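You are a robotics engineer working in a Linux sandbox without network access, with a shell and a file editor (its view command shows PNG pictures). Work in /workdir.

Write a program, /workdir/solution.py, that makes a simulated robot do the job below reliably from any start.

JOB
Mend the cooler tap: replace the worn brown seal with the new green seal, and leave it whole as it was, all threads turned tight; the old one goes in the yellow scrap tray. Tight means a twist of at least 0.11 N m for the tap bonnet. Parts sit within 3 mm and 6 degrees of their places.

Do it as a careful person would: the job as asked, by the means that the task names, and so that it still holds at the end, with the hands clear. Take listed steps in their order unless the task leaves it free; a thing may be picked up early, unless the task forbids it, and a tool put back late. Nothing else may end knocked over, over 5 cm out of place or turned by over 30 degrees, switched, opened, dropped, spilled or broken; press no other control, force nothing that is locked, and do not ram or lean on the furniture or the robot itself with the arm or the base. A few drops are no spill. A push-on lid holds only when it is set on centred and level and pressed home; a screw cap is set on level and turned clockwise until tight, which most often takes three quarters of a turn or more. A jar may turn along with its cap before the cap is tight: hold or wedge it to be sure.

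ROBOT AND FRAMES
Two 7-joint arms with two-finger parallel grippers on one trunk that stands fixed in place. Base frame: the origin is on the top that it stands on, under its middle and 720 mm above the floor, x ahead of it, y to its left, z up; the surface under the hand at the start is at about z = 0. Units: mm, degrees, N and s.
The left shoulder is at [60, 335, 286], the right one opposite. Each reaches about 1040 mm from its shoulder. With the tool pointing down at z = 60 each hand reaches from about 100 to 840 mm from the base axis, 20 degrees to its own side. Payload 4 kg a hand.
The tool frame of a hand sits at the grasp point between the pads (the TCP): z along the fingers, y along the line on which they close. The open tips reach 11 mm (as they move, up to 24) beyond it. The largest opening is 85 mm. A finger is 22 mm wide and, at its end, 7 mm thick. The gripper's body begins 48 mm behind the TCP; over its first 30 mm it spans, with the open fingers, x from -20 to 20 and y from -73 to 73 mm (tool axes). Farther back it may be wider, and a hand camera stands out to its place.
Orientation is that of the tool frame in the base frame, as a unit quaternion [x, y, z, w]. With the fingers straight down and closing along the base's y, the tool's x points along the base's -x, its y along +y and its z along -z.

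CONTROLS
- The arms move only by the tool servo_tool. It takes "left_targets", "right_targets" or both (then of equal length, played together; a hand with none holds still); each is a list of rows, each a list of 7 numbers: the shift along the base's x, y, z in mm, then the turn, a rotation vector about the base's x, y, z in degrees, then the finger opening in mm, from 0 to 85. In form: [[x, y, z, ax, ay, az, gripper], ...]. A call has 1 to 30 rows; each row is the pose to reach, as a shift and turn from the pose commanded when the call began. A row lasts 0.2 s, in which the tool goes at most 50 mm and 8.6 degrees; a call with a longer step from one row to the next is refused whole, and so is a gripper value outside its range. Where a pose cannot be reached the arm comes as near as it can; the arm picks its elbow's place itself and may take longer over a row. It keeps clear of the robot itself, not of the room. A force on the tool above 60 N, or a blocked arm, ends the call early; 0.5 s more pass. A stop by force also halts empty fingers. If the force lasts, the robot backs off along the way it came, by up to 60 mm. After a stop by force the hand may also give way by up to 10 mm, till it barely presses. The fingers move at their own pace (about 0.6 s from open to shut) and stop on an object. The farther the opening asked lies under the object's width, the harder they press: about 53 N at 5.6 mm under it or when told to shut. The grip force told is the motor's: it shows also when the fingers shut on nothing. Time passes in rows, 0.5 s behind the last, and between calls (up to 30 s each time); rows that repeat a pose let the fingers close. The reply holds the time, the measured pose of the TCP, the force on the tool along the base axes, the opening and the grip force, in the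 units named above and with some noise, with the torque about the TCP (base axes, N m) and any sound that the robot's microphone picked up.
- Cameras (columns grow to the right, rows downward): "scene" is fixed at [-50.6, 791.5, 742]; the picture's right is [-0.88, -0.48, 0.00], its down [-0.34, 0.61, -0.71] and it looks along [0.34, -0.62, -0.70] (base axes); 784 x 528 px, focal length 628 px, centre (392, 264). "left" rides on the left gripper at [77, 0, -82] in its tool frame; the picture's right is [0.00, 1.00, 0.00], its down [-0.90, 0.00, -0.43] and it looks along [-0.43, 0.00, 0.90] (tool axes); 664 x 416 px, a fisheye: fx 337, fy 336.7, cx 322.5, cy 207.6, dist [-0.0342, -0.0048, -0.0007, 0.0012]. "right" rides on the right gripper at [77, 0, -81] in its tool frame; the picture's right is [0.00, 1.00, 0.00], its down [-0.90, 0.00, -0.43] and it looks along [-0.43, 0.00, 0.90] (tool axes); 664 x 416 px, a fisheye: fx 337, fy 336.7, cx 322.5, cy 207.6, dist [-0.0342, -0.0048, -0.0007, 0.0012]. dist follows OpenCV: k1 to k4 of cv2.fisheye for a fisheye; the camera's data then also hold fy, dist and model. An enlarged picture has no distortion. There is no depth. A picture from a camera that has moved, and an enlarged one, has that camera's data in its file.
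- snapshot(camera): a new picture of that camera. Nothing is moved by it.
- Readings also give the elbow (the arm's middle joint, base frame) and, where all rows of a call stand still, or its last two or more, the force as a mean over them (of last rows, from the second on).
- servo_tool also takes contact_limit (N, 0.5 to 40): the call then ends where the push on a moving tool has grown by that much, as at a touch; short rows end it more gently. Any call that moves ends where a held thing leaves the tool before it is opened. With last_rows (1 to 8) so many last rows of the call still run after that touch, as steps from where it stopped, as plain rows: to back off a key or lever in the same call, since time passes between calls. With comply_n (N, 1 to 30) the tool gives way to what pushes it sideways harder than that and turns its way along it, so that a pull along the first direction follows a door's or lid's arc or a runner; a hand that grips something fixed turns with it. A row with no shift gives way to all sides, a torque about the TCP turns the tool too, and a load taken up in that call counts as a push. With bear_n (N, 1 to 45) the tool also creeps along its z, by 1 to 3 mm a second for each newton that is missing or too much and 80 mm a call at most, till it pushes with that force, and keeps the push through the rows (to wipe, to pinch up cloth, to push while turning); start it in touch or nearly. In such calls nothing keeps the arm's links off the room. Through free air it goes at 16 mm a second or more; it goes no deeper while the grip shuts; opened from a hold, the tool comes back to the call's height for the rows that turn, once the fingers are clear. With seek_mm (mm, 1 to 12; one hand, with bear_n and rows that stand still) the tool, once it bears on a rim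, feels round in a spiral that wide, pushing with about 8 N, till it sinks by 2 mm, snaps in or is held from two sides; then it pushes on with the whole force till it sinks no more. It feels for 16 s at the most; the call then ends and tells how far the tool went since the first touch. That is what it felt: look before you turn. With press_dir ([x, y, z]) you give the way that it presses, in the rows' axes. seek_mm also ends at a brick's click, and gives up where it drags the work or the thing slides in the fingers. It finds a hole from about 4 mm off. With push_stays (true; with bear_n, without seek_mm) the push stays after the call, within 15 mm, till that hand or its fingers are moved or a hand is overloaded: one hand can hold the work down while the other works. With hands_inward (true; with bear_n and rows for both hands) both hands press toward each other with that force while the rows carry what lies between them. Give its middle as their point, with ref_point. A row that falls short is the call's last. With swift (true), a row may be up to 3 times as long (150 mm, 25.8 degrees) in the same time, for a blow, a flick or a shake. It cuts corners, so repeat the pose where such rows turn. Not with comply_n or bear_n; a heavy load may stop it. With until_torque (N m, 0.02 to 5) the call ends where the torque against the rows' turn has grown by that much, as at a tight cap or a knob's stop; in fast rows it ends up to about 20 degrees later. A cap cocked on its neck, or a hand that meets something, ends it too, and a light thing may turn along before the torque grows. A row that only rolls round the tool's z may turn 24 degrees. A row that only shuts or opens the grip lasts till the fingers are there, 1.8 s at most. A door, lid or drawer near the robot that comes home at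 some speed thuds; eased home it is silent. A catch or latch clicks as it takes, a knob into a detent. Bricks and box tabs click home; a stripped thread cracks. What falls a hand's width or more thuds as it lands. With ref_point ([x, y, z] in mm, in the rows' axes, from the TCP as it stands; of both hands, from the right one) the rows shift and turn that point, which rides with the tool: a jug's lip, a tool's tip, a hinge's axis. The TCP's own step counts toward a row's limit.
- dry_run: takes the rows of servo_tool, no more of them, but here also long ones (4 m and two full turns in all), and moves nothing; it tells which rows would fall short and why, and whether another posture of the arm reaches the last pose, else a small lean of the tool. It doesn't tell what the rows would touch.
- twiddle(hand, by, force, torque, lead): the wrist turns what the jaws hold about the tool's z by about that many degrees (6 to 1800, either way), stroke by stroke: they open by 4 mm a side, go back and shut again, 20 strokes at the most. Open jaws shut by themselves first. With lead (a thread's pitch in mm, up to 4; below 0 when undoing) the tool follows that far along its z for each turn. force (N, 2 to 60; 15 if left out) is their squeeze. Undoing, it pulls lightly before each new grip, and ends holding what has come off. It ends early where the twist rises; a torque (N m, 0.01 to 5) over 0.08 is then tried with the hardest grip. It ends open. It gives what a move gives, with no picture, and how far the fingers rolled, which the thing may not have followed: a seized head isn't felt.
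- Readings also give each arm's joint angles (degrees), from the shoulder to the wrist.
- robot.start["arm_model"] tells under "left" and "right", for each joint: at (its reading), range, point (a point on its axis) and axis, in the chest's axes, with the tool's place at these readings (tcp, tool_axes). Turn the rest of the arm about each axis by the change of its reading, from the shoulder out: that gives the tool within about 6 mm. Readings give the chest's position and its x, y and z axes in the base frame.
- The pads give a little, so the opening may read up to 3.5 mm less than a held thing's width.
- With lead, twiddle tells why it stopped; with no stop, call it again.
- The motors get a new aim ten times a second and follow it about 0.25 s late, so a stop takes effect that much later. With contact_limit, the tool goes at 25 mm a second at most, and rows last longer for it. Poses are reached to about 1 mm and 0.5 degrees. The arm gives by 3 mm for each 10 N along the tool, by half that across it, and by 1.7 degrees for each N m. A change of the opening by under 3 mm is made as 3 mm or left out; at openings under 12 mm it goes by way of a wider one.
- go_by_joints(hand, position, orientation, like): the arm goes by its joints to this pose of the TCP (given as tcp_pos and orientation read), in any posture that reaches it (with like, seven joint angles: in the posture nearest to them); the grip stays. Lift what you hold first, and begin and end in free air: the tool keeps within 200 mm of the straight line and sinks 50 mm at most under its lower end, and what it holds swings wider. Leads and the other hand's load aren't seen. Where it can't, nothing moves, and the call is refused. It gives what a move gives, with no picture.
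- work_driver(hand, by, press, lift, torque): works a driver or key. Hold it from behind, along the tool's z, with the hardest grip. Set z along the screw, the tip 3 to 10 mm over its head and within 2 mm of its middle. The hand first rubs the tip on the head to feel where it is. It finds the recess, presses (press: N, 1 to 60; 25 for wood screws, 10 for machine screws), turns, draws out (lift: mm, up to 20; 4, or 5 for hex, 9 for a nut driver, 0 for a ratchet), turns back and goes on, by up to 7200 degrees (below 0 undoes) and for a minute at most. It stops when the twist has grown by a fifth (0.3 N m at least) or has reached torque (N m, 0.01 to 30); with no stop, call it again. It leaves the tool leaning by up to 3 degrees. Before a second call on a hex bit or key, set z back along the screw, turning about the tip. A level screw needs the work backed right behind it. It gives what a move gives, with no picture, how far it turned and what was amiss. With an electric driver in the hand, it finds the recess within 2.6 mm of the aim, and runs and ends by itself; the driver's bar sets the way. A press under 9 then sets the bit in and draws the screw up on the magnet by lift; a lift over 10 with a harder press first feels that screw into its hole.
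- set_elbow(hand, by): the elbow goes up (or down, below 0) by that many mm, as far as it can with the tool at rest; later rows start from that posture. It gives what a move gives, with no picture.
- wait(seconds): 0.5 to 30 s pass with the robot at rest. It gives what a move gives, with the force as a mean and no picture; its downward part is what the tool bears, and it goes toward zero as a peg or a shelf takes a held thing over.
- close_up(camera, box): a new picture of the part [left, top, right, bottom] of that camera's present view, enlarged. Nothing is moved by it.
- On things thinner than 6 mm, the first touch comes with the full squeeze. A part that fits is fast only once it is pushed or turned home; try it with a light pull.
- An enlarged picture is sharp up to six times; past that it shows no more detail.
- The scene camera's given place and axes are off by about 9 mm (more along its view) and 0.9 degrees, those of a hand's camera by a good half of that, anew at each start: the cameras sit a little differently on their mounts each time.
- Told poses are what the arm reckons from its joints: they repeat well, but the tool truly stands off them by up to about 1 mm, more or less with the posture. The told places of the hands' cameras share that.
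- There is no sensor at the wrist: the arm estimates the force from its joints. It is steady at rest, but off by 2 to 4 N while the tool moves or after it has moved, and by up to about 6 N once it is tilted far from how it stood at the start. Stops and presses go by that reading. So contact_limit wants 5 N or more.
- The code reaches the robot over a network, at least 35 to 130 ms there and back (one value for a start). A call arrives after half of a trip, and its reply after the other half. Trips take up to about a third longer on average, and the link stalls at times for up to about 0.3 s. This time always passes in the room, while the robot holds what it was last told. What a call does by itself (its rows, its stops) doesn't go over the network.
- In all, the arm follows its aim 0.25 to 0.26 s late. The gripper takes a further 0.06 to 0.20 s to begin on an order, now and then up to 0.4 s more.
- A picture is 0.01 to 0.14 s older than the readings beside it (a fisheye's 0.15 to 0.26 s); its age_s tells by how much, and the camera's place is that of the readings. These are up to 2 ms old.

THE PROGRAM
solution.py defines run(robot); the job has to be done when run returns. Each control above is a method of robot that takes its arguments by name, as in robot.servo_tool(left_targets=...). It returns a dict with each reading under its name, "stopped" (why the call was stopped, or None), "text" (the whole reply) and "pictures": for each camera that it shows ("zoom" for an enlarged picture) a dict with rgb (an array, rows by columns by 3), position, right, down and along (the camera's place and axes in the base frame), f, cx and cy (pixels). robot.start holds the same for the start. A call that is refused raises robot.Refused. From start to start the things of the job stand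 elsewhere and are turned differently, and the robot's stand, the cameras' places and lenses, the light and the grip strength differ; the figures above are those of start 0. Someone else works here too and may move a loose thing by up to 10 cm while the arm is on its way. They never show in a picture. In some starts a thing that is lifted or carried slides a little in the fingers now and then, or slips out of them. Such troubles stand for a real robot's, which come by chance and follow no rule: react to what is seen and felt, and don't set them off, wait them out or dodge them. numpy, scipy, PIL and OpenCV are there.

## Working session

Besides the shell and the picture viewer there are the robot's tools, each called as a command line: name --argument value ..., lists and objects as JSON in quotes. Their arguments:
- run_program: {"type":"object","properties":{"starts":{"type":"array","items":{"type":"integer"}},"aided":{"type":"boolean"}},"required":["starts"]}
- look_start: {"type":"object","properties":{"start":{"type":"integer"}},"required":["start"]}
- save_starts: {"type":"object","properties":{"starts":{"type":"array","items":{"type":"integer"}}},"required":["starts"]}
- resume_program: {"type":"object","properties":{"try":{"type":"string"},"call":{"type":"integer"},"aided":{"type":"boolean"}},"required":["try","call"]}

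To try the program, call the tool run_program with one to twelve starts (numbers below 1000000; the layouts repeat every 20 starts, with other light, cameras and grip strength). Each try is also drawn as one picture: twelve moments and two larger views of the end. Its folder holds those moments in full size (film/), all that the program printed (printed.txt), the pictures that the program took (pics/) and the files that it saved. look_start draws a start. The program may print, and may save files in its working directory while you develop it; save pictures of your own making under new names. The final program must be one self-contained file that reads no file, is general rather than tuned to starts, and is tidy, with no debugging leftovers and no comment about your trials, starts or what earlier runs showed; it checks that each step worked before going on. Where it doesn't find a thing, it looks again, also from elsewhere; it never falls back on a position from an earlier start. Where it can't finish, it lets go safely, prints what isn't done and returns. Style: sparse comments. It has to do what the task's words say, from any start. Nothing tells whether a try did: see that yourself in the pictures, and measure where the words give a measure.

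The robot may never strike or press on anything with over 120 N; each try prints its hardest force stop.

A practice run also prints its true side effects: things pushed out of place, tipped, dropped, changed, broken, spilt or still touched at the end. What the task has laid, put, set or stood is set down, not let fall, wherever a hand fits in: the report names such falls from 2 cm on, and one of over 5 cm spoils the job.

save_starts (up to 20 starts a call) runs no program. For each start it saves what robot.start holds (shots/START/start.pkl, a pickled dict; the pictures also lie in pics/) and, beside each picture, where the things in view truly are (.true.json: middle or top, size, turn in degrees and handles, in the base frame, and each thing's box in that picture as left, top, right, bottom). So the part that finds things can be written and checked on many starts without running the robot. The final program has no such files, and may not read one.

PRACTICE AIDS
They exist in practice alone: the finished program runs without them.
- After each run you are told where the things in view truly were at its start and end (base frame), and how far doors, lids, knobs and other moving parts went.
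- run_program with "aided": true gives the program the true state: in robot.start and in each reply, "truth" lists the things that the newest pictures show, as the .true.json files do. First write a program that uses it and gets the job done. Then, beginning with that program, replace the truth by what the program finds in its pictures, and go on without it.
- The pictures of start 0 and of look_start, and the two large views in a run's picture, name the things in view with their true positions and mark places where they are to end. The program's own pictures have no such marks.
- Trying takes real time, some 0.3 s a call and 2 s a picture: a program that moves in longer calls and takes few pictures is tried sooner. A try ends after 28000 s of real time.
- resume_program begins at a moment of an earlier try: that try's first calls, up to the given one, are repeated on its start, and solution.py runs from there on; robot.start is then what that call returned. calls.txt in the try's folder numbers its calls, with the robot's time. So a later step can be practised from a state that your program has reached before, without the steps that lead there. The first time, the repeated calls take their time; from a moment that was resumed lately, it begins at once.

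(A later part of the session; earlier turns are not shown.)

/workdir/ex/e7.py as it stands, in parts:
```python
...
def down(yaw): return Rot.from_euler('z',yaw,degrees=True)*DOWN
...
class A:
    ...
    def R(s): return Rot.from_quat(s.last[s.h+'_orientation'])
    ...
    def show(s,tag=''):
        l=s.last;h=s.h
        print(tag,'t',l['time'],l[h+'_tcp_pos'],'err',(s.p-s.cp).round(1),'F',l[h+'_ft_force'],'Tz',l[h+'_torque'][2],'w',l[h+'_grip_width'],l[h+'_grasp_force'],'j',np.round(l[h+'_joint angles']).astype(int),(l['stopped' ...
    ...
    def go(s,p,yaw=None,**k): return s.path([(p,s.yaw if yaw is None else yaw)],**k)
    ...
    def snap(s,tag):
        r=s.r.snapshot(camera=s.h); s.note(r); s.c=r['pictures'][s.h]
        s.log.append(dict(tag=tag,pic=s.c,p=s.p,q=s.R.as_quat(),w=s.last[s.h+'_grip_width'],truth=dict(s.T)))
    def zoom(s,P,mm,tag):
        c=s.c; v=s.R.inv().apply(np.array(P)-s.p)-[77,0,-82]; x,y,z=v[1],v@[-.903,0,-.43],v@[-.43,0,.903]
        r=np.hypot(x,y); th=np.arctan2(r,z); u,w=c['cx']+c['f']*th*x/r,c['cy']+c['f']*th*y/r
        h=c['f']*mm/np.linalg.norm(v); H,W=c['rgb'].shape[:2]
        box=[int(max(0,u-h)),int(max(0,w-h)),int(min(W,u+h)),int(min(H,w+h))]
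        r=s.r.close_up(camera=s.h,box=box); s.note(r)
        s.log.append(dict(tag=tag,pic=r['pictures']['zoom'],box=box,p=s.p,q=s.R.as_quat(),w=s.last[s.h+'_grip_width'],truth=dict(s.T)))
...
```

```bash
cd /workdir; for s in 13 16 9; do echo == $s; grep -E "^(cal|grip|put|undo|SLID|seek|STOP)" runs/009_start$s/printed.txt | cut -c1-175 | head -14; done; grep -A22 "^put new" runs/009_start1/printed.txt | cut -c1-300|head -12; grep -h -A1 "^STOP" runs/009_start{13,9}/printed.txt | cut -c1-300;  grep -h "^stopped" runs/009_start{13,9}/printed.txt | cut -c1-300
```

```text
== 13
cal t 16.5 [350.1, -62.1, 135.1] err [ 0.1 -0.1  0.1] F [-1.9, 0.2, 0.3] Tz 0.12 w 85.1 0.1 j [175 -74  76 113  70  96  72]  
grip blue tap paddle t 22.7 [349.7, -61.7, 113.2] err [-0.3  0.3  0.2] F [-1.0, 0.1, 1.2] Tz 0.25 w 19.9 45.3 j [174 -63  92 114  65  78 -14]  
put blue tap paddle t 28.4 [400.2, -199.9, 26.6] err [0.2 0.1 0. ] F [-0.5, 0.4, 0.3] Tz 0.49 w 19.9 44.5 j [152 -74  96 124  80  76  -4] stopped in row 6 (right hand): the fo
grip tap bonnet t 38.6 [349.6, -61.6, 82.1] err [-0.4  0.4  0.1] F [-2.1, -2.4, 1.1] Tz 0.54 w 38.4 44.8 j [ 175  -59  102  116   65   67 -155]  
undo t 44.0 [349.8, -61.9, 84.2] err [-0.2  0.1 -0.1] F [0.3, 1.2, 0.0] Tz 0.29 w 38.4 44.9 j [175 -78  82 116  76  91 116]  
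undo t 57.4 [349.6, -62.1, 86.4] err [-0.4 -0.1 -0.3] F [-0.2, 0.5, 0.1] Tz 0.19 w 38.9 44.9 j [175 -78  82 116  76  91 116]  
undo t 70.3 [349.5, -61.9, 88.9] err [-0.5  0.1 -0.1] F [1.5, -0.8, 0.0] Tz 0.24 w 38.1 44.2 j [175 -78  82 116  75  92 116]  
undo t 83.8 [349.9, -61.6, 90.7] err [-0.1  0.4 -0.6] F [1.0, 1.5, 0.1] Tz 0.12 w 38.4 44.9 j [175 -78  82 115  75  92 116]  
put tap bonnet t 89.9 [480.3, -200.5, 29.6] err [ 0.3 -0.5  0. ] F [-1.1, -0.3, 1.6] Tz 0.31 w 38.4 44.1 j [152 -83  89 109  84  88 101] stopped in row 6 (right hand): the for
grip tap spring t 97.5 [349.9, -62.0, 91.7] err [-0.1  0.  -0.3] F [0.2, -0.4, 0.7] Tz 0.26 w 15.1 45.0 j [174 -71  88 116  72  83  74]  
put tap spring t 102.0 [320.1, -199.8, 33.6] err [0.1 0.2 0. ] F [1.7, -0.5, 1.2] Tz 0.25 w 15.1 45.0 j [156 -78  89 137  81  82  71] stopped in row 6 (right hand): the force 
grip worn brown seal t 108.7 [349.8, -61.3, 94.0] err [-0.2  0.7  0. ] F [-0.2, 1.0, 0.9] Tz 0.34 w 5.6 42.6 j [174 -69  89 115  71  82  74]  
put worn brown seal t 112.6 [534.7, -46.5, 132.4] err [-35.3  -4.5  79.4] F [-0.6, -0.9, 1.7] Tz 0.28 w 5.6 42.9 j [175 -73  88  80  74  94 106]  
seek t 134.1 [532.3, -46.3, 57.5] err [0. 0. 0.] F [1.2, -3.0, 8.0] Tz 0.39 w 5.6 42.6 j [175 -79  94  84  78  87 103]  
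== 16
cal t 14.2 [350.2, -63.8, 133.9] err [ 0.2 -1.8 -1.1] F [-1.4, -0.8, 1.0] Tz 0.02 w 85.1 0.0 j [ 40  25  -4 111   2  45 -70]  
grip blue tap paddle t 20.6 [351.3, -64.1, 122.1] err [ 1.3 -2.1  9.1] F [-0.4, -2.8, 22.5] Tz 0.64 w 24.9 52.7 j [  57   26   20  113  -12   42 -148]  
SLID 24.6 blue tap paddle [17.4 -7.3 25.1  0. ] [21.  -2.6 25.   1. ] at [ 480.7 -202.4   35.1]
put blue tap paddle t 25.7 [480.9, -202.7, 35.1] err [ 0.9 -2.7  0. ] F [-0.6, 1.2, 2.0] Tz 0.04 w 19.6 52.4 j [  28   40   16  108  -19   34 -118] stopped in row 3 (right han
seek t 42.6 [477.4, -203.9, 34.7] err [0. 0. 0.] F [1.4, -2.8, 9.2] Tz -0.08 w 19.6 53.3 j [  28   40   17  109  -20   34 -116]  
grip tap bonnet t 52.2 [387.4, -105.7, 78.0] err [ 37.4 -43.7  -4. ] F [-0.3, 0.5, -0.2] Tz -0.04 w 0.0 42.4 j [  77   94  118  116  -81  117 -176]  
undo t 56.5 [388.4, -105.7, 79.9] err [ 38.4 -43.7  -4.4] F [-0.9, 1.2, 0.6] Tz -0.04 w 0.0 42.0 j [ -1  44 -53 113  48  48 -15]  
undo t 67.7 [388.5, -106.1, 82.8] err [ 38.5 -44.1  -3.9] F [-0.1, 0.9, -0.1] Tz 0.01 w 0.0 42.4 j [ -1  44 -54 113  48  49 -15]  
undo t 79.0 [388.8, -105.8, 84.9] err [ 38.8 -43.8  -4.1] F [-0.6, 0.6, -0.3] Tz 0.03 w 0.0 40.0 j [ -1  44 -54 112  47  49 -14]  
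undo t 90.3 [388.7, -105.4, 87.2] err [ 38.7 -43.4  -4.1] F [-1.2, -0.2, -0.3] Tz 0.04 w 0.0 41.4 j [ -2  43 -55 112  47  50 -15]  
SLID 96.6 tap bonnet [ -34.5 -289.2  -36.9    0. ] [ -35.1 -289.   -45.8    0. ] at [ 477.9 -323.6   23.9]
put tap bonnet t 96.6 [477.9, -323.6, 23.9] err [ 37.9 -43.6   0. ] F [-1.1, 1.5, 1.7] Tz -0.04 w 0.0 41.2 j [-25  47 -39 111  47  39 -25] stopped in row 6 (right hand): the f
grip tap spring t 105.7 [387.9, -105.8, 92.2] err [ 37.9 -43.8   0.2] F [-0.9, 1.5, 1.7] Tz 0.11 w 0.0 40.0 j [  4  38 -44 112  37  45 -51]  
put tap spring t 110.6 [398.6, -323.7, 28.3] err [ 38.6 -43.7  -0.7] F [-0.8, -0.4, 2.0] Tz 0.06 w 0.0 39.7 j [-24  40 -35 126  50  29 -31]  
== 9
cal t 15.4 [188.2, 0.3, 134.8] err [ 0.2  0.3 -0.2] F [2.4, 1.7, -0.2] Tz -0.17 w 85.2 0.0 j [ 22  41 -71 117  47  58  92]  
grip blue tap paddle t 20.0 [188.0, 0.4, 112.9] err [ 0.   0.4 -0.1] F [2.8, 0.4, 0.2] Tz -0.16 w 20.0 35.2 j [ 28  38 -60 118  44  50  67]  
put blue tap paddle t 25.9 [329.8, -119.3, 26.0] err [-0.2  0.7  0. ] F [0.1, -1.0, 1.2] Tz 0.01 w 20.0 34.8 j [  3  47 -50 125  63  39  80] stopped in row 6 (right hand): the
grip tap bonnet t 37.5 [188.3, 0.0, 82.1] err [0.3 0.  0.1] F [1.1, -0.7, -0.4] Tz -0.07 w 38.8 35.0 j [  59   28  -12  121   11   32 -106]  
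undo t 42.1 [188.5, 0.6, 84.9] err [0.5 0.6 0.6] F [3.3, -2.5, 2.0] Tz -0.15 w 38.8 35.2 j [ 22  61 -83 120  67  70 118]  
undo t 52.9 [188.8, 1.2, 87.7] err [0.8 1.2 1. ] F [2.9, 1.4, 3.2] Tz -0.05 w 38.4 34.7 j [ 23  54 -75 120  62  62 123]  
undo t 63.3 [188.7, 1.5, 89.3] err [0.7 1.5 0.3] F [2.4, -0.7, -3.6] Tz 0.03 w 37.6 34.6 j [ 23  51 -73 120  60  59 125]  
undo t 74.0 [188.6, 1.3, 91.4] err [0.6 1.3 0.1] F [3.1, 1.4, 0.5] Tz -0.07 w 38.8 34.3 j [ 22  52 -75 120  61  61 124]  
put tap bonnet t 80.1 [330.0, -40.2, 30.5] err [ 0.  -0.2  0. ] F [1.0, -0.4, -0.4] Tz -0.06 w 38.4 35.0 j [ 10  55 -60 115  64  52 104] stopped in row 6 (right hand): the for
grip tap spring t 87.0 [187.5, -0.5, 92.2] err [-0.5 -0.5  0.2] F [1.1, -2.5, -0.1] Tz -0.05 w 14.4 34.8 j [ 26  44 -64 120  53  51  87]  
SLID 89.7 tap spring [-0.2 -0.7 22.2  0. ] [-0.2 -0.1 27.7  1. ] at [329.7  40.   41.7]
put tap spring t 90.9 [330.0, 39.9, 39.8] err [ 0.  -0.1  0. ] F [1.9, -1.0, 2.1] Tz 0.02 w 14.0 34.6 j [ 20  57 -58 102  59  57 106] stopped in row 3 (right hand): the force 
seek t 108.0 [333.1, 40.1, 39.4] err [0. 0. 0.] F [-1.1, 2.1, 7.7] Tz -0.05 w 14.0 34.4 j [ 20  57 -57 102  58  55 106]  
grip worn brown seal t 115.3 [187.6, -2.4, 89.8] err [-0.4 -2.4 -4.2] F [0.5, 3.1, 0.7] Tz 0.0 w 5.6 33.3 j [ 27  43 -62 120  52  50  88]  
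put new green seal t 116.2 [187.8, -0.1, 114.4] err [-0.2 -0.1  0. ] F [-0.1, -0.8, 1.0] Tz -0.3 w 5.5 48.2 j [ 26  40 -64 118  46  52  93] stopped in row 7 (right hand): the force on the tool changed by as much as was asked; the  
, 47.2, 89.0]
right_elbow: [303.0, -215.0, 609.9]
right joints allow a turn about the tool's z of: [360.0, -110.0]
the right tool went since the first touch: [-1.2, -1.7, 0.2]
chest position: [-0.0, 0.0, 285.9]
chest axes: [[1.0, 0.0, 0.0], [0.0, 1.0, 0.0], [0.0, 0.0, 1.0]]
stopped in row 5 (right hand): it sank and bears again, or is held from two sides; the commanded pose is now the measured one
seek t 126.8 [186.7, -2.0, 94.1] err [0. 0. 0.] F [-0.1, -2.1, 2.0] Tz 0.02 w 5.5 48.4 j [ 27  40 -60 121  50  47  89] stopped in row 5 (right hand): it sank and bears again, or is held from two sides; the com 
grip tap spring t 133.8 [329.7, 40.0, 33.7] err [-0.3  0.  -0.3] F [-1.2, -1.5, 1.0] Tz -0.1 w 14.0 51.0 j [ 21  56 -54 104  58  52 106]  
put tap spring t 141.7 [188.0, 0.4, 89.4] err [0.  0.4 0. ] F [1.1, -2.1, 5.7] Tz 0.23 w 14.0 50.7 j [ 28  41 -59 121  51  47  88] stopped in row 22 (right hand): the force on the tool changed by as much as was asked; the 
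grip tap bonnet t 149.6 [329.4, -40.5, 29.8] err [-0.6 -0.5 -0.2] F [1.2, -0.5, 4.0] Tz 0.07 w 38.9 50.3 j [ 12  51 -53 116  61  45 105]  
STOP time: 169.4
left_tcp_pos: [241.1, 185.1, 456.4]
--
STOP time: 163.0
left_tcp_pos: [318.4, 217.5, 395.3]
stopped in row 9 (right hand): the held thing left the tool; the commanded pose is now the measured one
stopped in row 3 (right hand): the held thing left the tool; the commanded pose is now the measured one
```

```bash
cd /workdir; python3 - <<'E'
import pickle,numpy as np
from PIL import Image
for s in range(20):
    st=pickle.load(open(f'shots/{s}/start.pkl','rb'))
    p=st['pictures']
    print(s,np.round(st['left_joint angles']).astype(int),np.round(st['right_joint angles']).astype(int),[(p[k]['f'],p[k]['cx'],p[k]['cy']) for k in('left','right')],p['right']['dist'])
W=Image.new('RGB',(1600,250+400*3))
for k,s in enumerate([2,3,12,18]):
    L=pickle.load(open(f'runs/009_start{s}/log.pkl','rb'))
    if k==0: print([(i,l['tag'],l['pic']['rgb'].shape,l['pic']['f']) for i,l in enumerate(L)])
    W.paste(Image.fromarray(L[k]['pic']['rgb']).resize((400,250)),(400*k,0))
    for j,i in enumerate([[4,6,8,9][k],[13,15,17,19][k],[14,16,18,20][k]]):
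        W.paste(Image.fromarray(L[i]['pic']['rgb']).resize((400,400)),(400*k,250+400*j))
W.save('m0.png')
E
```

```text
0 [   1    7   35   96   -4   78 -146] [ 52  26   1  68  -1  86 130] [(337.0, 322.5, 207.6), (337.0, 322.5, 207.6)] [-0.0342 -0.0048 -0.0007  0.0012]
1 [-19  21 -61  84  18  86 138] [ -8  20 -44  93  14  72 142] [(337.0, 322.5, 207.6), (337.0, 322.5, 207.6)] [-0.0342 -0.0048 -0.0007  0.0012]
2 [  7  21 -32  80  11  82 141] [-32  21 -74  83  20  91 139] [(337.0, 322.5, 207.6), (337.0, 322.5, 207.6)] [-0.0342 -0.0048 -0.0007  0.0012]
3 [  6  20 -30  89  10  74 143] [-45  40 -87  94  40  85 134] [(337.0, 322.5, 207.6), (337.0, 322.5, 207.6)] [-0.0342 -0.0048 -0.0007  0.0012]
4 [ -27   25   19   74   -8   83 -135] [ 52  24   4  70  -2  85 132] [(337.0, 322.5, 207.6), (337.0, 322.5, 207.6)] [-0.0342 -0.0048 -0.0007  0.0012]
5 [   4   11   28   81   -5   90 -156] [ 49  22   1  70   0  88 132] [(337.0, 322.5, 207.6), (337.0, 322.5, 207.6)] [-0.0342 -0.0048 -0.0007  0.0012]
6 [   5   12   34  100   -7   70 -149] [ 48  27  -4  77   2  76 128] [(337.0, 322.5, 207.6), (337.0, 322.5, 207.6)] [-0.0342 -0.0048 -0.0007  0.0012]
7 [ 30  42 -12  49   8  90 140] [  27   15   61   82  -13   91 -147] [(337.0, 322.5, 207.6), (337.0, 322.5, 207.6)] [-0.0342 -0.0048 -0.0007  0.0012]
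8 [ -21   -1    6   95    0   86 -153] [ 46  22  -1  75   0  84 132] [(337.0, 322.5, 207.6), (337.0, 322.5, 207.6)] [-0.0342 -0.0048 -0.0007  0.0012]
9 [  2  20 -35  88  12  76 142] [ -7  20 -43  92  14  74 142] [(337.0, 322.5, 207.6), (337.0, 322.5, 207.6)] [-0.0342 -0.0048 -0.0007  0.0012]
10 [ 34  47 -15  38  11  96 137] [  -5   30   38   77  -18   79 -137] [(337.0, 322.5, 207.6), (337.0, 322.5, 207.6)] [-0.0342 -0.0048 -0.0007  0.0012]
11 [  6  22 -34  85  13  77 139] [-40  34 -82  84  34  91 140] [(337.0, 322.5, 207.6), (337.0, 322.5, 207.6)] [-0.0342 -0.0048 -0.0007  0.0012]
12 [ 17  34 -23  56  13  92 144] [-44  24 -89  86  25  93 136] [(337.0, 322.5, 207.6), (337.0, 322.5, 207.6)] [-0.0342 -0.0048 -0.0007  0.0012]
13 [ 17  10 -24  87   4  84 139] [114 -28  72 100  26  89 136] [(337.0, 322.5, 207.6), (337.0, 322.5, 207.6)] [-0.0342 -0.0048 -0.0007  0.0012]
14 [  -2   21   42   76  -14   88 -137] [ 52  26   3  74  -1  80 131] [(337.0, 322.5, 207.6), (337.0, 322.5, 207.6)] [-0.0342 -0.0048 -0.0007  0.0012]
15 [ -12   12   28   80   -5   90 -140] [ 49  26   0  82   0  72 131] [(337.0, 322.5, 207.6), (337.0, 322.5, 207.6)] [-0.0342 -0.0048 -0.0007  0.0012]
16 [ 17  10 -24  85   4  86 139] [  43   25   78   88  -25   86 -145] [(337.0, 322.5, 207.6), (337.0, 322.5, 207.6)] [-0.0342 -0.0048 -0.0007  0.0012]
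17 [  3  20 -34  86  11  78 142] [ -9  19 -46  89  14  78 142] [(337.0, 322.5, 207.6), (337.0, 322.5, 207.6)] [-0.0342 -0.0048 -0.0007  0.0012]
18 [ 28  13 -15  84   4  83 137] [-40  33 -81  85  33  89 141] [(337.0, 322.5, 207.6), (337.0, 322.5, 207.6)] [-0.0342 -0.0048 -0.0007  0.0012]
19 [  30   16   68   94  -15   80 -140] [ 49  21   3  68  -1  91 134] [(337.0, 322.5, 207.6), (337.0, 322.5, 207.6)] [-0.0342 -0.0048 -0.0007  0.0012]
[(0, 'cal', (416, 664, 3), 337.0), (1, 'cal', (416, 664, 3), 337.0), (2, 'cal', (416, 664, 3), 337.0), (3, 'cal', (416, 664, 3), 337.0), (4, 'tap', (664, 664, 3), 619.5), (5, 'cal', (416, 664, 3), 337.0), (6, 'tap', (664, 664, 3), 621.9), (7, 'cal', (416, 664, 3), 337.0), (8, 'tap', (664, 664, 3), 621.9), (9, 'look blue tap paddle', (664, 664, 3), 980.4), (10, 'look tap bonnet', (664, 664, 3), 984.2), (11, 'look tap spring', (664, 664, 3), 984.2), (12, 'look worn brown seal', (664, 664, 3), 984.2), (13, 'look new green seal', (664, 664, 3), 984.2), (14, 'held new green seal', (664, 664, 3), 961.3), (15, 'look tap spring', (664, 664, 3), 980.4), (16, 'held tap spring', (664, 664, 3), 961.3), (17, 'look tap bonnet', (664, 664, 3), 979.1), (18, 'held tap bonnet', (664, 664, 3), 961.3), (19, 'look blue tap paddle', (664, 664, 3), 977.7), (20, 'held blue tap paddle', (664, 664, 3), 961.3), (21, 'tap', (664, 664, 3), 659.4)]
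```

View /workdir/m0.png

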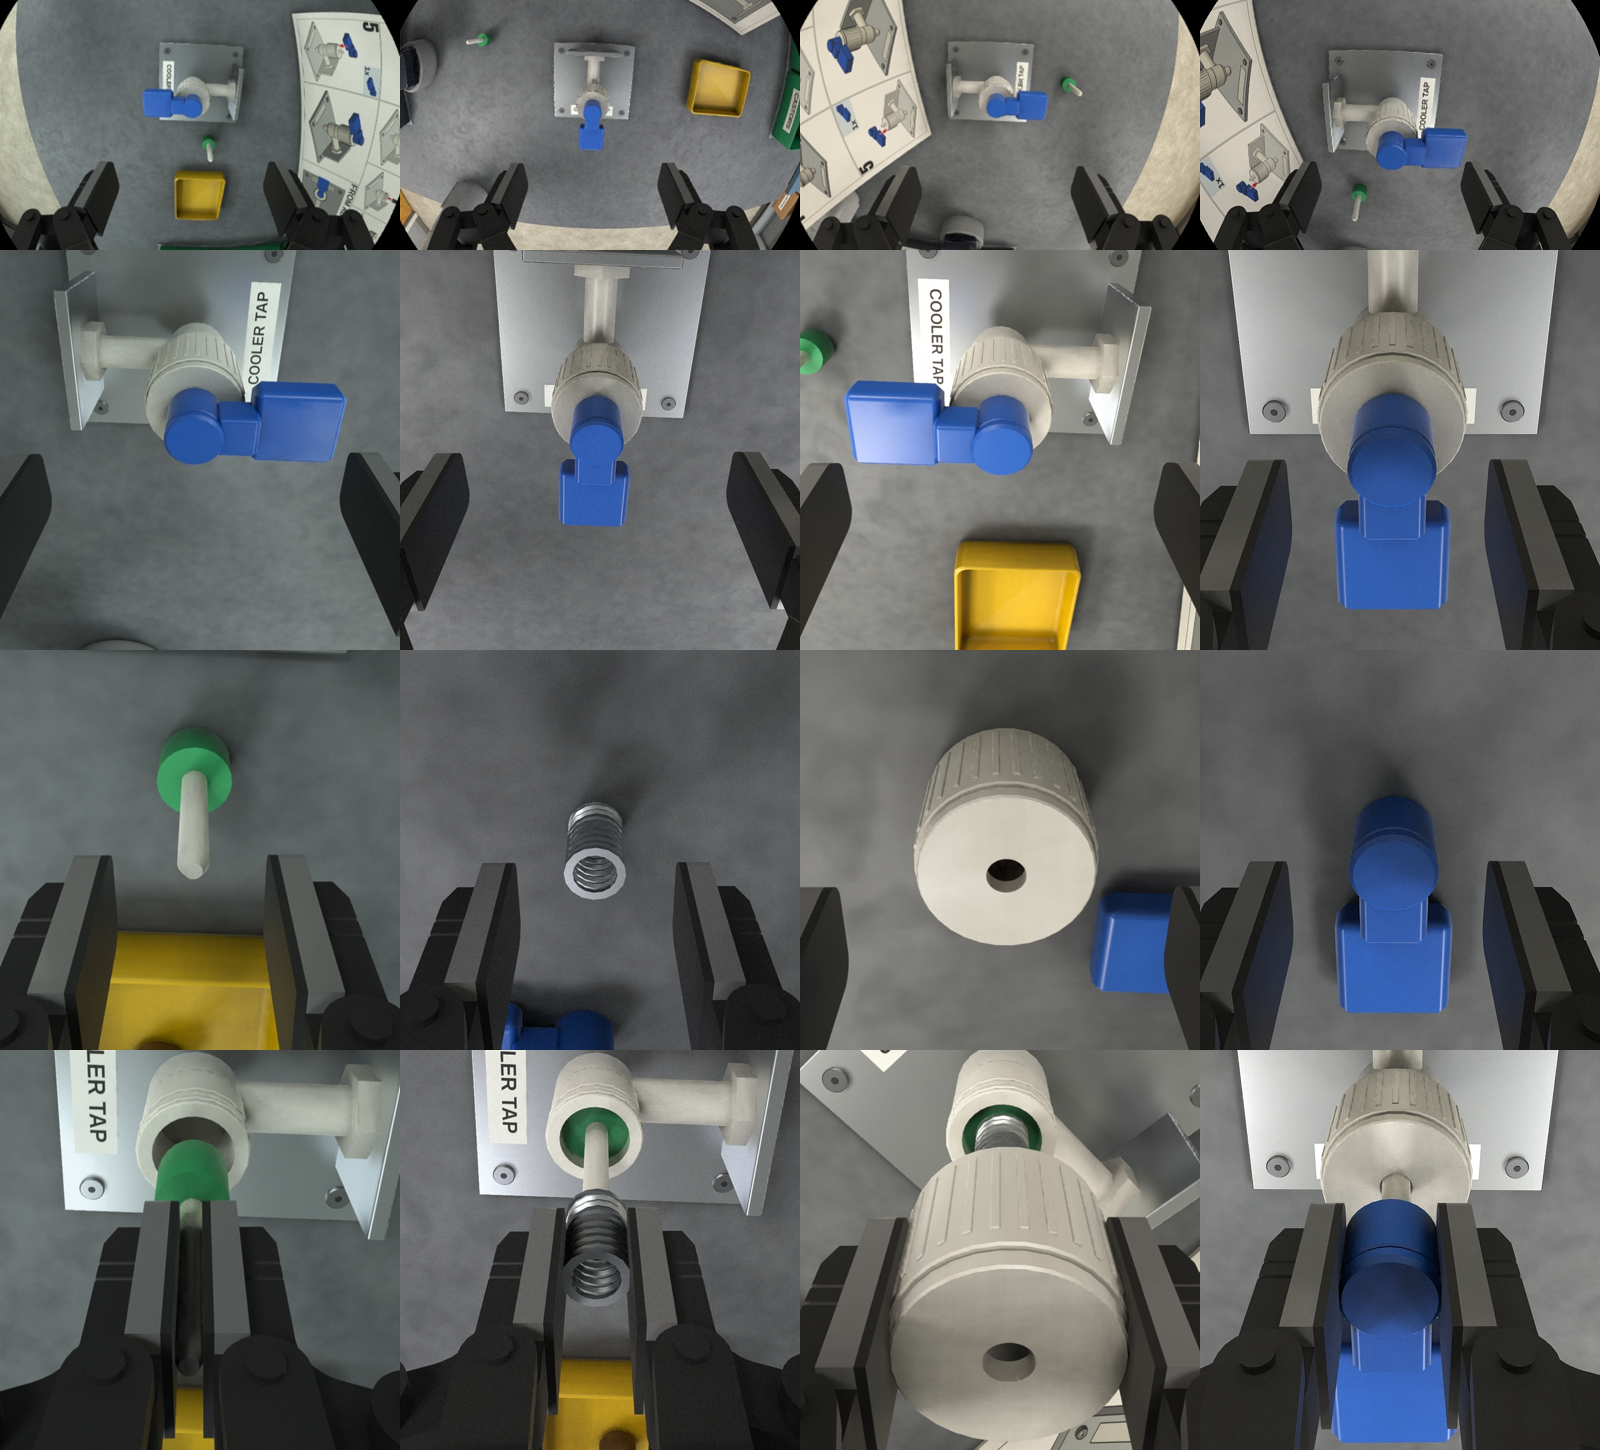

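```bash
cd /workdir; cat > ex/cal.py <<'E'
import pickle,numpy as np,cv2,time,sys
from scipy.spatial.transform import Rotation as Rot
from scipy.optimize import least_squares
np.set_printoptions(suppress=True,precision=2,linewidth=160)
class View:
    def __init__(s,pic):
        s.rgb=pic['rgb']; s.p0=np.array(pic['position'],float)
        s.R0=Rot.from_matrix(np.array([pic['right'],pic['down'],pic['along']]).T).as_matrix()
        s.f0=np.array([pic['f'],pic.get('fy',pic['f'])]); s.c0=np.array([pic['cx'],pic['cy']]); s.k=pic.get('dist') if pic.get('model')=='fisheye' else None
        s.set(np.zeros(9))
    def set(s,d):
        d=np.r_[d,np.zeros(9-len(d))]
        s.p=s.p0+s.R0@d[:3]; s.R=s.R0@Rot.from_rotvec(d[3:6],degrees=True).as_matrix(); s.f=s.f0*(1+d[6]/100); s.c=s.c0+d[7:9]-0.5
    def project(s,P):
        v=(P-s.p)@s.R
        if s.k is None: return v[...,:2]/v[...,2:]*s.f+s.c
        r=np.hypot(v[...,0],v[...,1])+1e-9; t=np.arctan2(r,v[...,2]); t2=t*t;k=s.k
        return v[...,:2]*(t*(1+t2*(k[0]+t2*(k[1]+t2*(k[2]+t2*k[3]))))/r)[...,None]*s.f+s.c
    def rays(s,uv):
        m=(uv-s.c)/s.f
        if s.k is None: v=np.concatenate([m,np.ones_like(m[...,:1])],-1)
        else:
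            r=np.hypot(m[...,0],m[...,1])+1e-9;t=r.copy();k=s.k
            for i in range(6): t2=t*t; t=r/(1+t2*(k[0]+t2*(k[1]+t2*(k[2]+t2*k[3]))))
            v=np.concatenate([m*(np.sin(t)/r)[...,None],np.cos(t)[...,None]],-1)
        return v@s.R.T
    def hit(s,uv,z=0):
        d=s.rays(uv); return s.p+d*((z-s.p[2])/d[...,2])[...,None]
def flat(v,C,half=200,res=1.0):
    g=np.arange(-half,half,res); X,Y=np.meshgrid(C[0]+g,C[1]+g); P=np.dstack([X,Y,0*X])
    uv=v.project(P).astype(np.float32)
    im=cv2.remap(v.rgb.astype(np.float32),uv[...,0],uv[...,1],cv2.INTER_LINEAR)
    L=np.log(im.mean(2)+4); ch=np.log(im+4)-L[...,None]
    ok=im.mean(2)>25; med=np.median(L[ok]); cm=np.median(ch[ok],0)
    a=cv2.GaussianBlur(L,(0,0),1.2); t=a-cv2.GaussianBlur(L,(0,0),4)
    good=ok&(np.abs(a-med)<.6)&(np.abs(t)<.09)&(np.linalg.norm(cv2.GaussianBlur(ch,(0,0),2)-cm,axis=2)<.12)
    good=cv2.erode(good.astype(np.uint8),np.ones((9,9),np.uint8))
    return t,good,P
def calib(V,C,n=6,d=None):
    d=np.zeros(n); h=18
    for S in (24,4):
        for v in V: v.set(d)
        F=[flat(v,C) for v in V]; M=[]
        for i in range(len(V)):
            for j in range(i):
                A,B=[],[]
                for y in range(h+S,400-h-S,20):
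                    for x in range(h+S,400-h-S,20):
                        if F[i][1][y-h:y+h+1,x-h:x+h+1].min()==0 or F[j][1][y-h:y+h+1,x-h:x+h+1].min()==0: continue
                        r=cv2.matchTemplate(F[j][0][y-h-S:y+h+S+1,x-h-S:x+h+S+1],F[i][0][y-h:y+h+1,x-h:x+h+1],cv2.TM_CCOEFF_NORMED)
                        _,m,_,(u,w)=cv2.minMaxLoc(r)
                        if m<.6 or not(0<u<2*S and 0<w<2*S): continue
                        du=.5*(r[w,u-1]-r[w,u+1])/(r[w,u-1]-2*m+r[w,u+1]); dw=.5*(r[w-1,u]-r[w+1,u])/(r[w-1,u]-2*m+r[w+1,u])
                        A.append(F[i][2][y,x]); B.append(F[i][2][y,x]+[u-S+du,w-S+dw,0])
                if A: M.append((i,j,V[i].project(np.array(A)),V[j].project(np.array(B))))
        def res(d):
            for v in V: v.set(d)
            return np.concatenate([(V[i].hit(a)-V[j].hit(b))[:,:2].ravel() for i,j,a,b in M]+[d*np.array([.05,.05,.05,.4,.4,.4,.2,.1,.1])[:n]])
        r=least_squares(res,d,loss='soft_l1',f_scale=.3); d=r.x
    res(d)
    return d,len(r.fun)//2,np.median(np.abs(r.fun))
if __name__=='__main__':
  for s in [2,3,12,13,16,18,1,9]:
    L=pickle.load(open(f'runs/009_start{s}/log.pkl','rb')); V=[View(l['pic']) for l in L if l['tag']=='cal']; C=L[0]['p']
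    for idx,n in (([0,1,2,3,4,5],9),([0,1,2,3,4,5],6),([0,1,2],6),([3,4,5],6),([0,4,5],6)):
        t=time.time(); d,k,e=calib([V[i] for i in idx],C,n); V[5].set(d); Rt=Rot.from_quat(L[7]['q'])
        # where the nominal picture point of the tool axis lands
        v=View(L[7]['pic']); Q=L[7]['p']+Rt.apply([0,0,40]); uv=v.project(Q)
        print(s,idx,d,k,round(e,3),'axis',Rt.inv().apply(V[5].hit(uv,Q[2])-Q)[:2],round(time.time()-t,1))
E
python3 ex/cal.py
```

```text
2 [0, 1, 2, 3, 4, 5] [ 1.74  1.21 11.97 -0.22  0.02 -0.03 -0.57 -1.28  0.3 ] 741 0.309 axis [-0.35  2.25] 1.2
2 [0, 1, 2, 3, 4, 5] [ 1.38  1.16 10.86 -0.14  0.39 -0.35] 748 0.298 axis [-0.28  2.34] 0.9
2 [0, 1, 2] [-19.27  -4.62  52.1   -0.17   8.75 -17.83] 213 0.238 axis [15.07 -3.49] 0.4
2 [3, 4, 5] [ 2.13  1.84  3.16 -0.25  0.15  0.15] 11 0.182 axis [-2.49  2.46] 0.3
2 [0, 4, 5] [ 3.13  3.13  9.88  0.09 -0.05 -0.01] 98 0.289 axis [-2.09  2.99] 0.3
3 [0, 1, 2, 3, 4, 5] [-18.81  -0.09  -2.88  -0.45   6.65 -13.42   0.43   1.08   2.58] 603 0.364 axis [2.38 1.47] 1.3
3 [0, 1, 2, 3, 4, 5] [-21.25  -0.25  -2.08  -0.16   7.15 -14.94] 598 0.36 axis [2.84 1.25] 1.2
3 [0, 1, 2] [0. 0. 0. 0. 0. 0.] 3 0.0 axis [ 0. -0.] 0.3
3 [3, 4, 5] [ 1.27 -3.72  1.8  -0.24  0.13  0.03] 56 0.29 axis [3.9  1.56] 0.3
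3 [0, 4, 5] [ 1.58 -4.61 -1.39 -0.48  0.22 -0.59] 106 0.327 axis [3.81 2.31] 0.3
12 [0, 1, 2, 3, 4, 5] [-6.3   0.07 14.89 -0.24  1.99 -3.86 -0.07  0.67  1.15] 647 0.185 axis [ 2.02 -1.16] 1.1
12 [0, 1, 2, 3, 4, 5] [-7.07 -0.16 14.66 -0.09  2.11 -4.32] 646 0.187 axis [ 2.22 -1.27] 0.9
12 [0, 1, 2] [ -8.01 -12.18  72.43  -0.11   3.15  -6.38] 176 0.117 axis [24.41 -4.08] 0.3
12 [3, 4, 5] [-1.04 -3.4  42.02 -0.08  0.04 -0.02] 61 0.103 axis [ 9.61 -1.06] 0.3
12 [0, 4, 5] [-1.14  0.04 13.41 -0.01  0.09 -0.27] 82 0.17 axis [ 1.77 -0.9 ] 0.3
13 [0, 1, 2, 3, 4, 5] [ 3.92 -4.2  11.04  0.02 -2.15  4.31  0.34  0.99  1.62] 854 0.329 axis [ 7.55 -2.41] 1.1
13 [0, 1, 2, 3, 4, 5] [ 3.94 -4.58 11.61  0.24 -2.34  4.4 ] 857 0.338 axis [ 7.84 -2.47] 1.0
13 [0, 1, 2] [ -0.63 -27.34 133.36   0.31  -0.7    0.85] 143 0.131 axis [50.19 -0.84] 0.3
13 [3, 4, 5] [-3.02 -4.12  8.72  0.26 -0.14 -0.19] 34 0.176 axis [ 6.74 -3.33] 0.3
13 [0, 4, 5] [14.84 -3.18 11.65  0.32 -5.8  11.2 ] 131 0.163 axis [ 7.83 -1.04] 0.3
16 [0, 1, 2, 3, 4, 5] [ 1.06  0.55  8.51 -0.73  0.44 -0.69  0.57  0.9   2.24] 1157 0.231 axis [-0.39  1.93] 1.2
16 [0, 1, 2, 3, 4, 5] [ 0.    0.08  9.7  -0.43  0.64 -1.44] 1131 0.242 axis [0.03 1.9 ] 1.1
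16 [0, 1, 2] [-9.34  1.28 14.96 -0.06  4.18 -8.54] 303 0.127 axis [1.26 2.18] 0.4
16 [3, 4, 5] [ 0.85 -8.09 82.74 -0.47  0.21 -0.75] 121 0.196 axis [20.01  1.18] 0.3
16 [0, 4, 5] [ 1.24  0.18  8.71 -0.45  0.22 -0.57] 175 0.125 axis [-0.3   1.92] 0.3
18 [0, 1, 2, 3, 4, 5] [ 2.56  1.31  4.85  0.02  0.32 -0.    0.53  1.2   3.73] 636 0.275 axis [1.11 2.83] 1.0
18 [0, 1, 2, 3, 4, 5] [ 3.52  0.59  5.67  0.52 -0.25  0.86] 640 0.284 axis [1.6  2.66] 0.9
18 [0, 1, 2] [14.37 -2.86 31.87  0.6  -4.31  9.56] 185 0.2 axis [10.05  4.08] 0.4
18 [3, 4, 5] [  0.9  -22.44 205.23  -0.45  -0.68  -0.76] 37 0.212 axis [55.89  0.82] 0.3
18 [0, 4, 5] [ 1.24 -1.63  7.18  0.21  0.44  0.25] 103 0.375 axis [3.51 2.16] 0.3
1 [0, 1, 2, 3, 4, 5] [-2.78 -0.08  7.48 -0.13  0.2   0.21  0.42  0.54 -0.74] 958 0.32 axis [ 0.49 -2.57] 1.3
1 [0, 1, 2, 3, 4, 5] [ 2.21  0.17  8.45 -0.24 -1.58  3.68] 959 0.318 axis [ 0.5  -2.52] 1.2
1 [0, 1, 2] [-1.69  2.09  1.46 -0.16 -0.03  0.18] 20 0.2 axis [-2.72 -1.82] 0.3
1 [3, 4, 5] [-1.99 -6.28 65.07 -0.24  0.1  -0.07] 68 0.19 axis [16.04 -1.75] 0.3
1 [0, 4, 5] [ 8.26  0.32  9.01 -0.27 -3.73  8.48] 200 0.27 axis [ 1.08 -2.8 ] 0.4
9 [0, 1, 2, 3, 4, 5] [14.28  2.21  5.66 -0.19 -3.25  8.25 -0.06 -0.3  -0.15] 998 0.244 axis [-1.55  4.25] 1.5
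9 [0, 1, 2, 3, 4, 5] [14.18  2.23  5.55 -0.21 -3.16  8.16] 987 0.243 axis [-1.57  4.26] 1.2
9 [0, 1, 2] [ 0.  0. -0.  0.  0.  0.] 3 0.0 axis [-0. -0.] 0.3
9 [3, 4, 5] [ 0.  0. -0.  0.  0.  0.] 3 0.0 axis [-0. -0.] 0.3
9 [0, 4, 5] [1.9  1.45 5.92 0.03 0.93 0.19] 216 0.125 axis [-0.81  4.13] 0.3
numpy/_core/fromnumeric.py:3860: RuntimeWarning: Mean of empty slice.
  return _methods._mean(a, axis=axis, dtype=dtype,
numpy/_core/_methods.py:144: RuntimeWarning: invalid value encountered in divide
  ret = ret.dtype.type(ret / rcount)
numpy/_core/_methods.py:136: RuntimeWarning: invalid value encountered in divide
  ret = um.true_divide(
```

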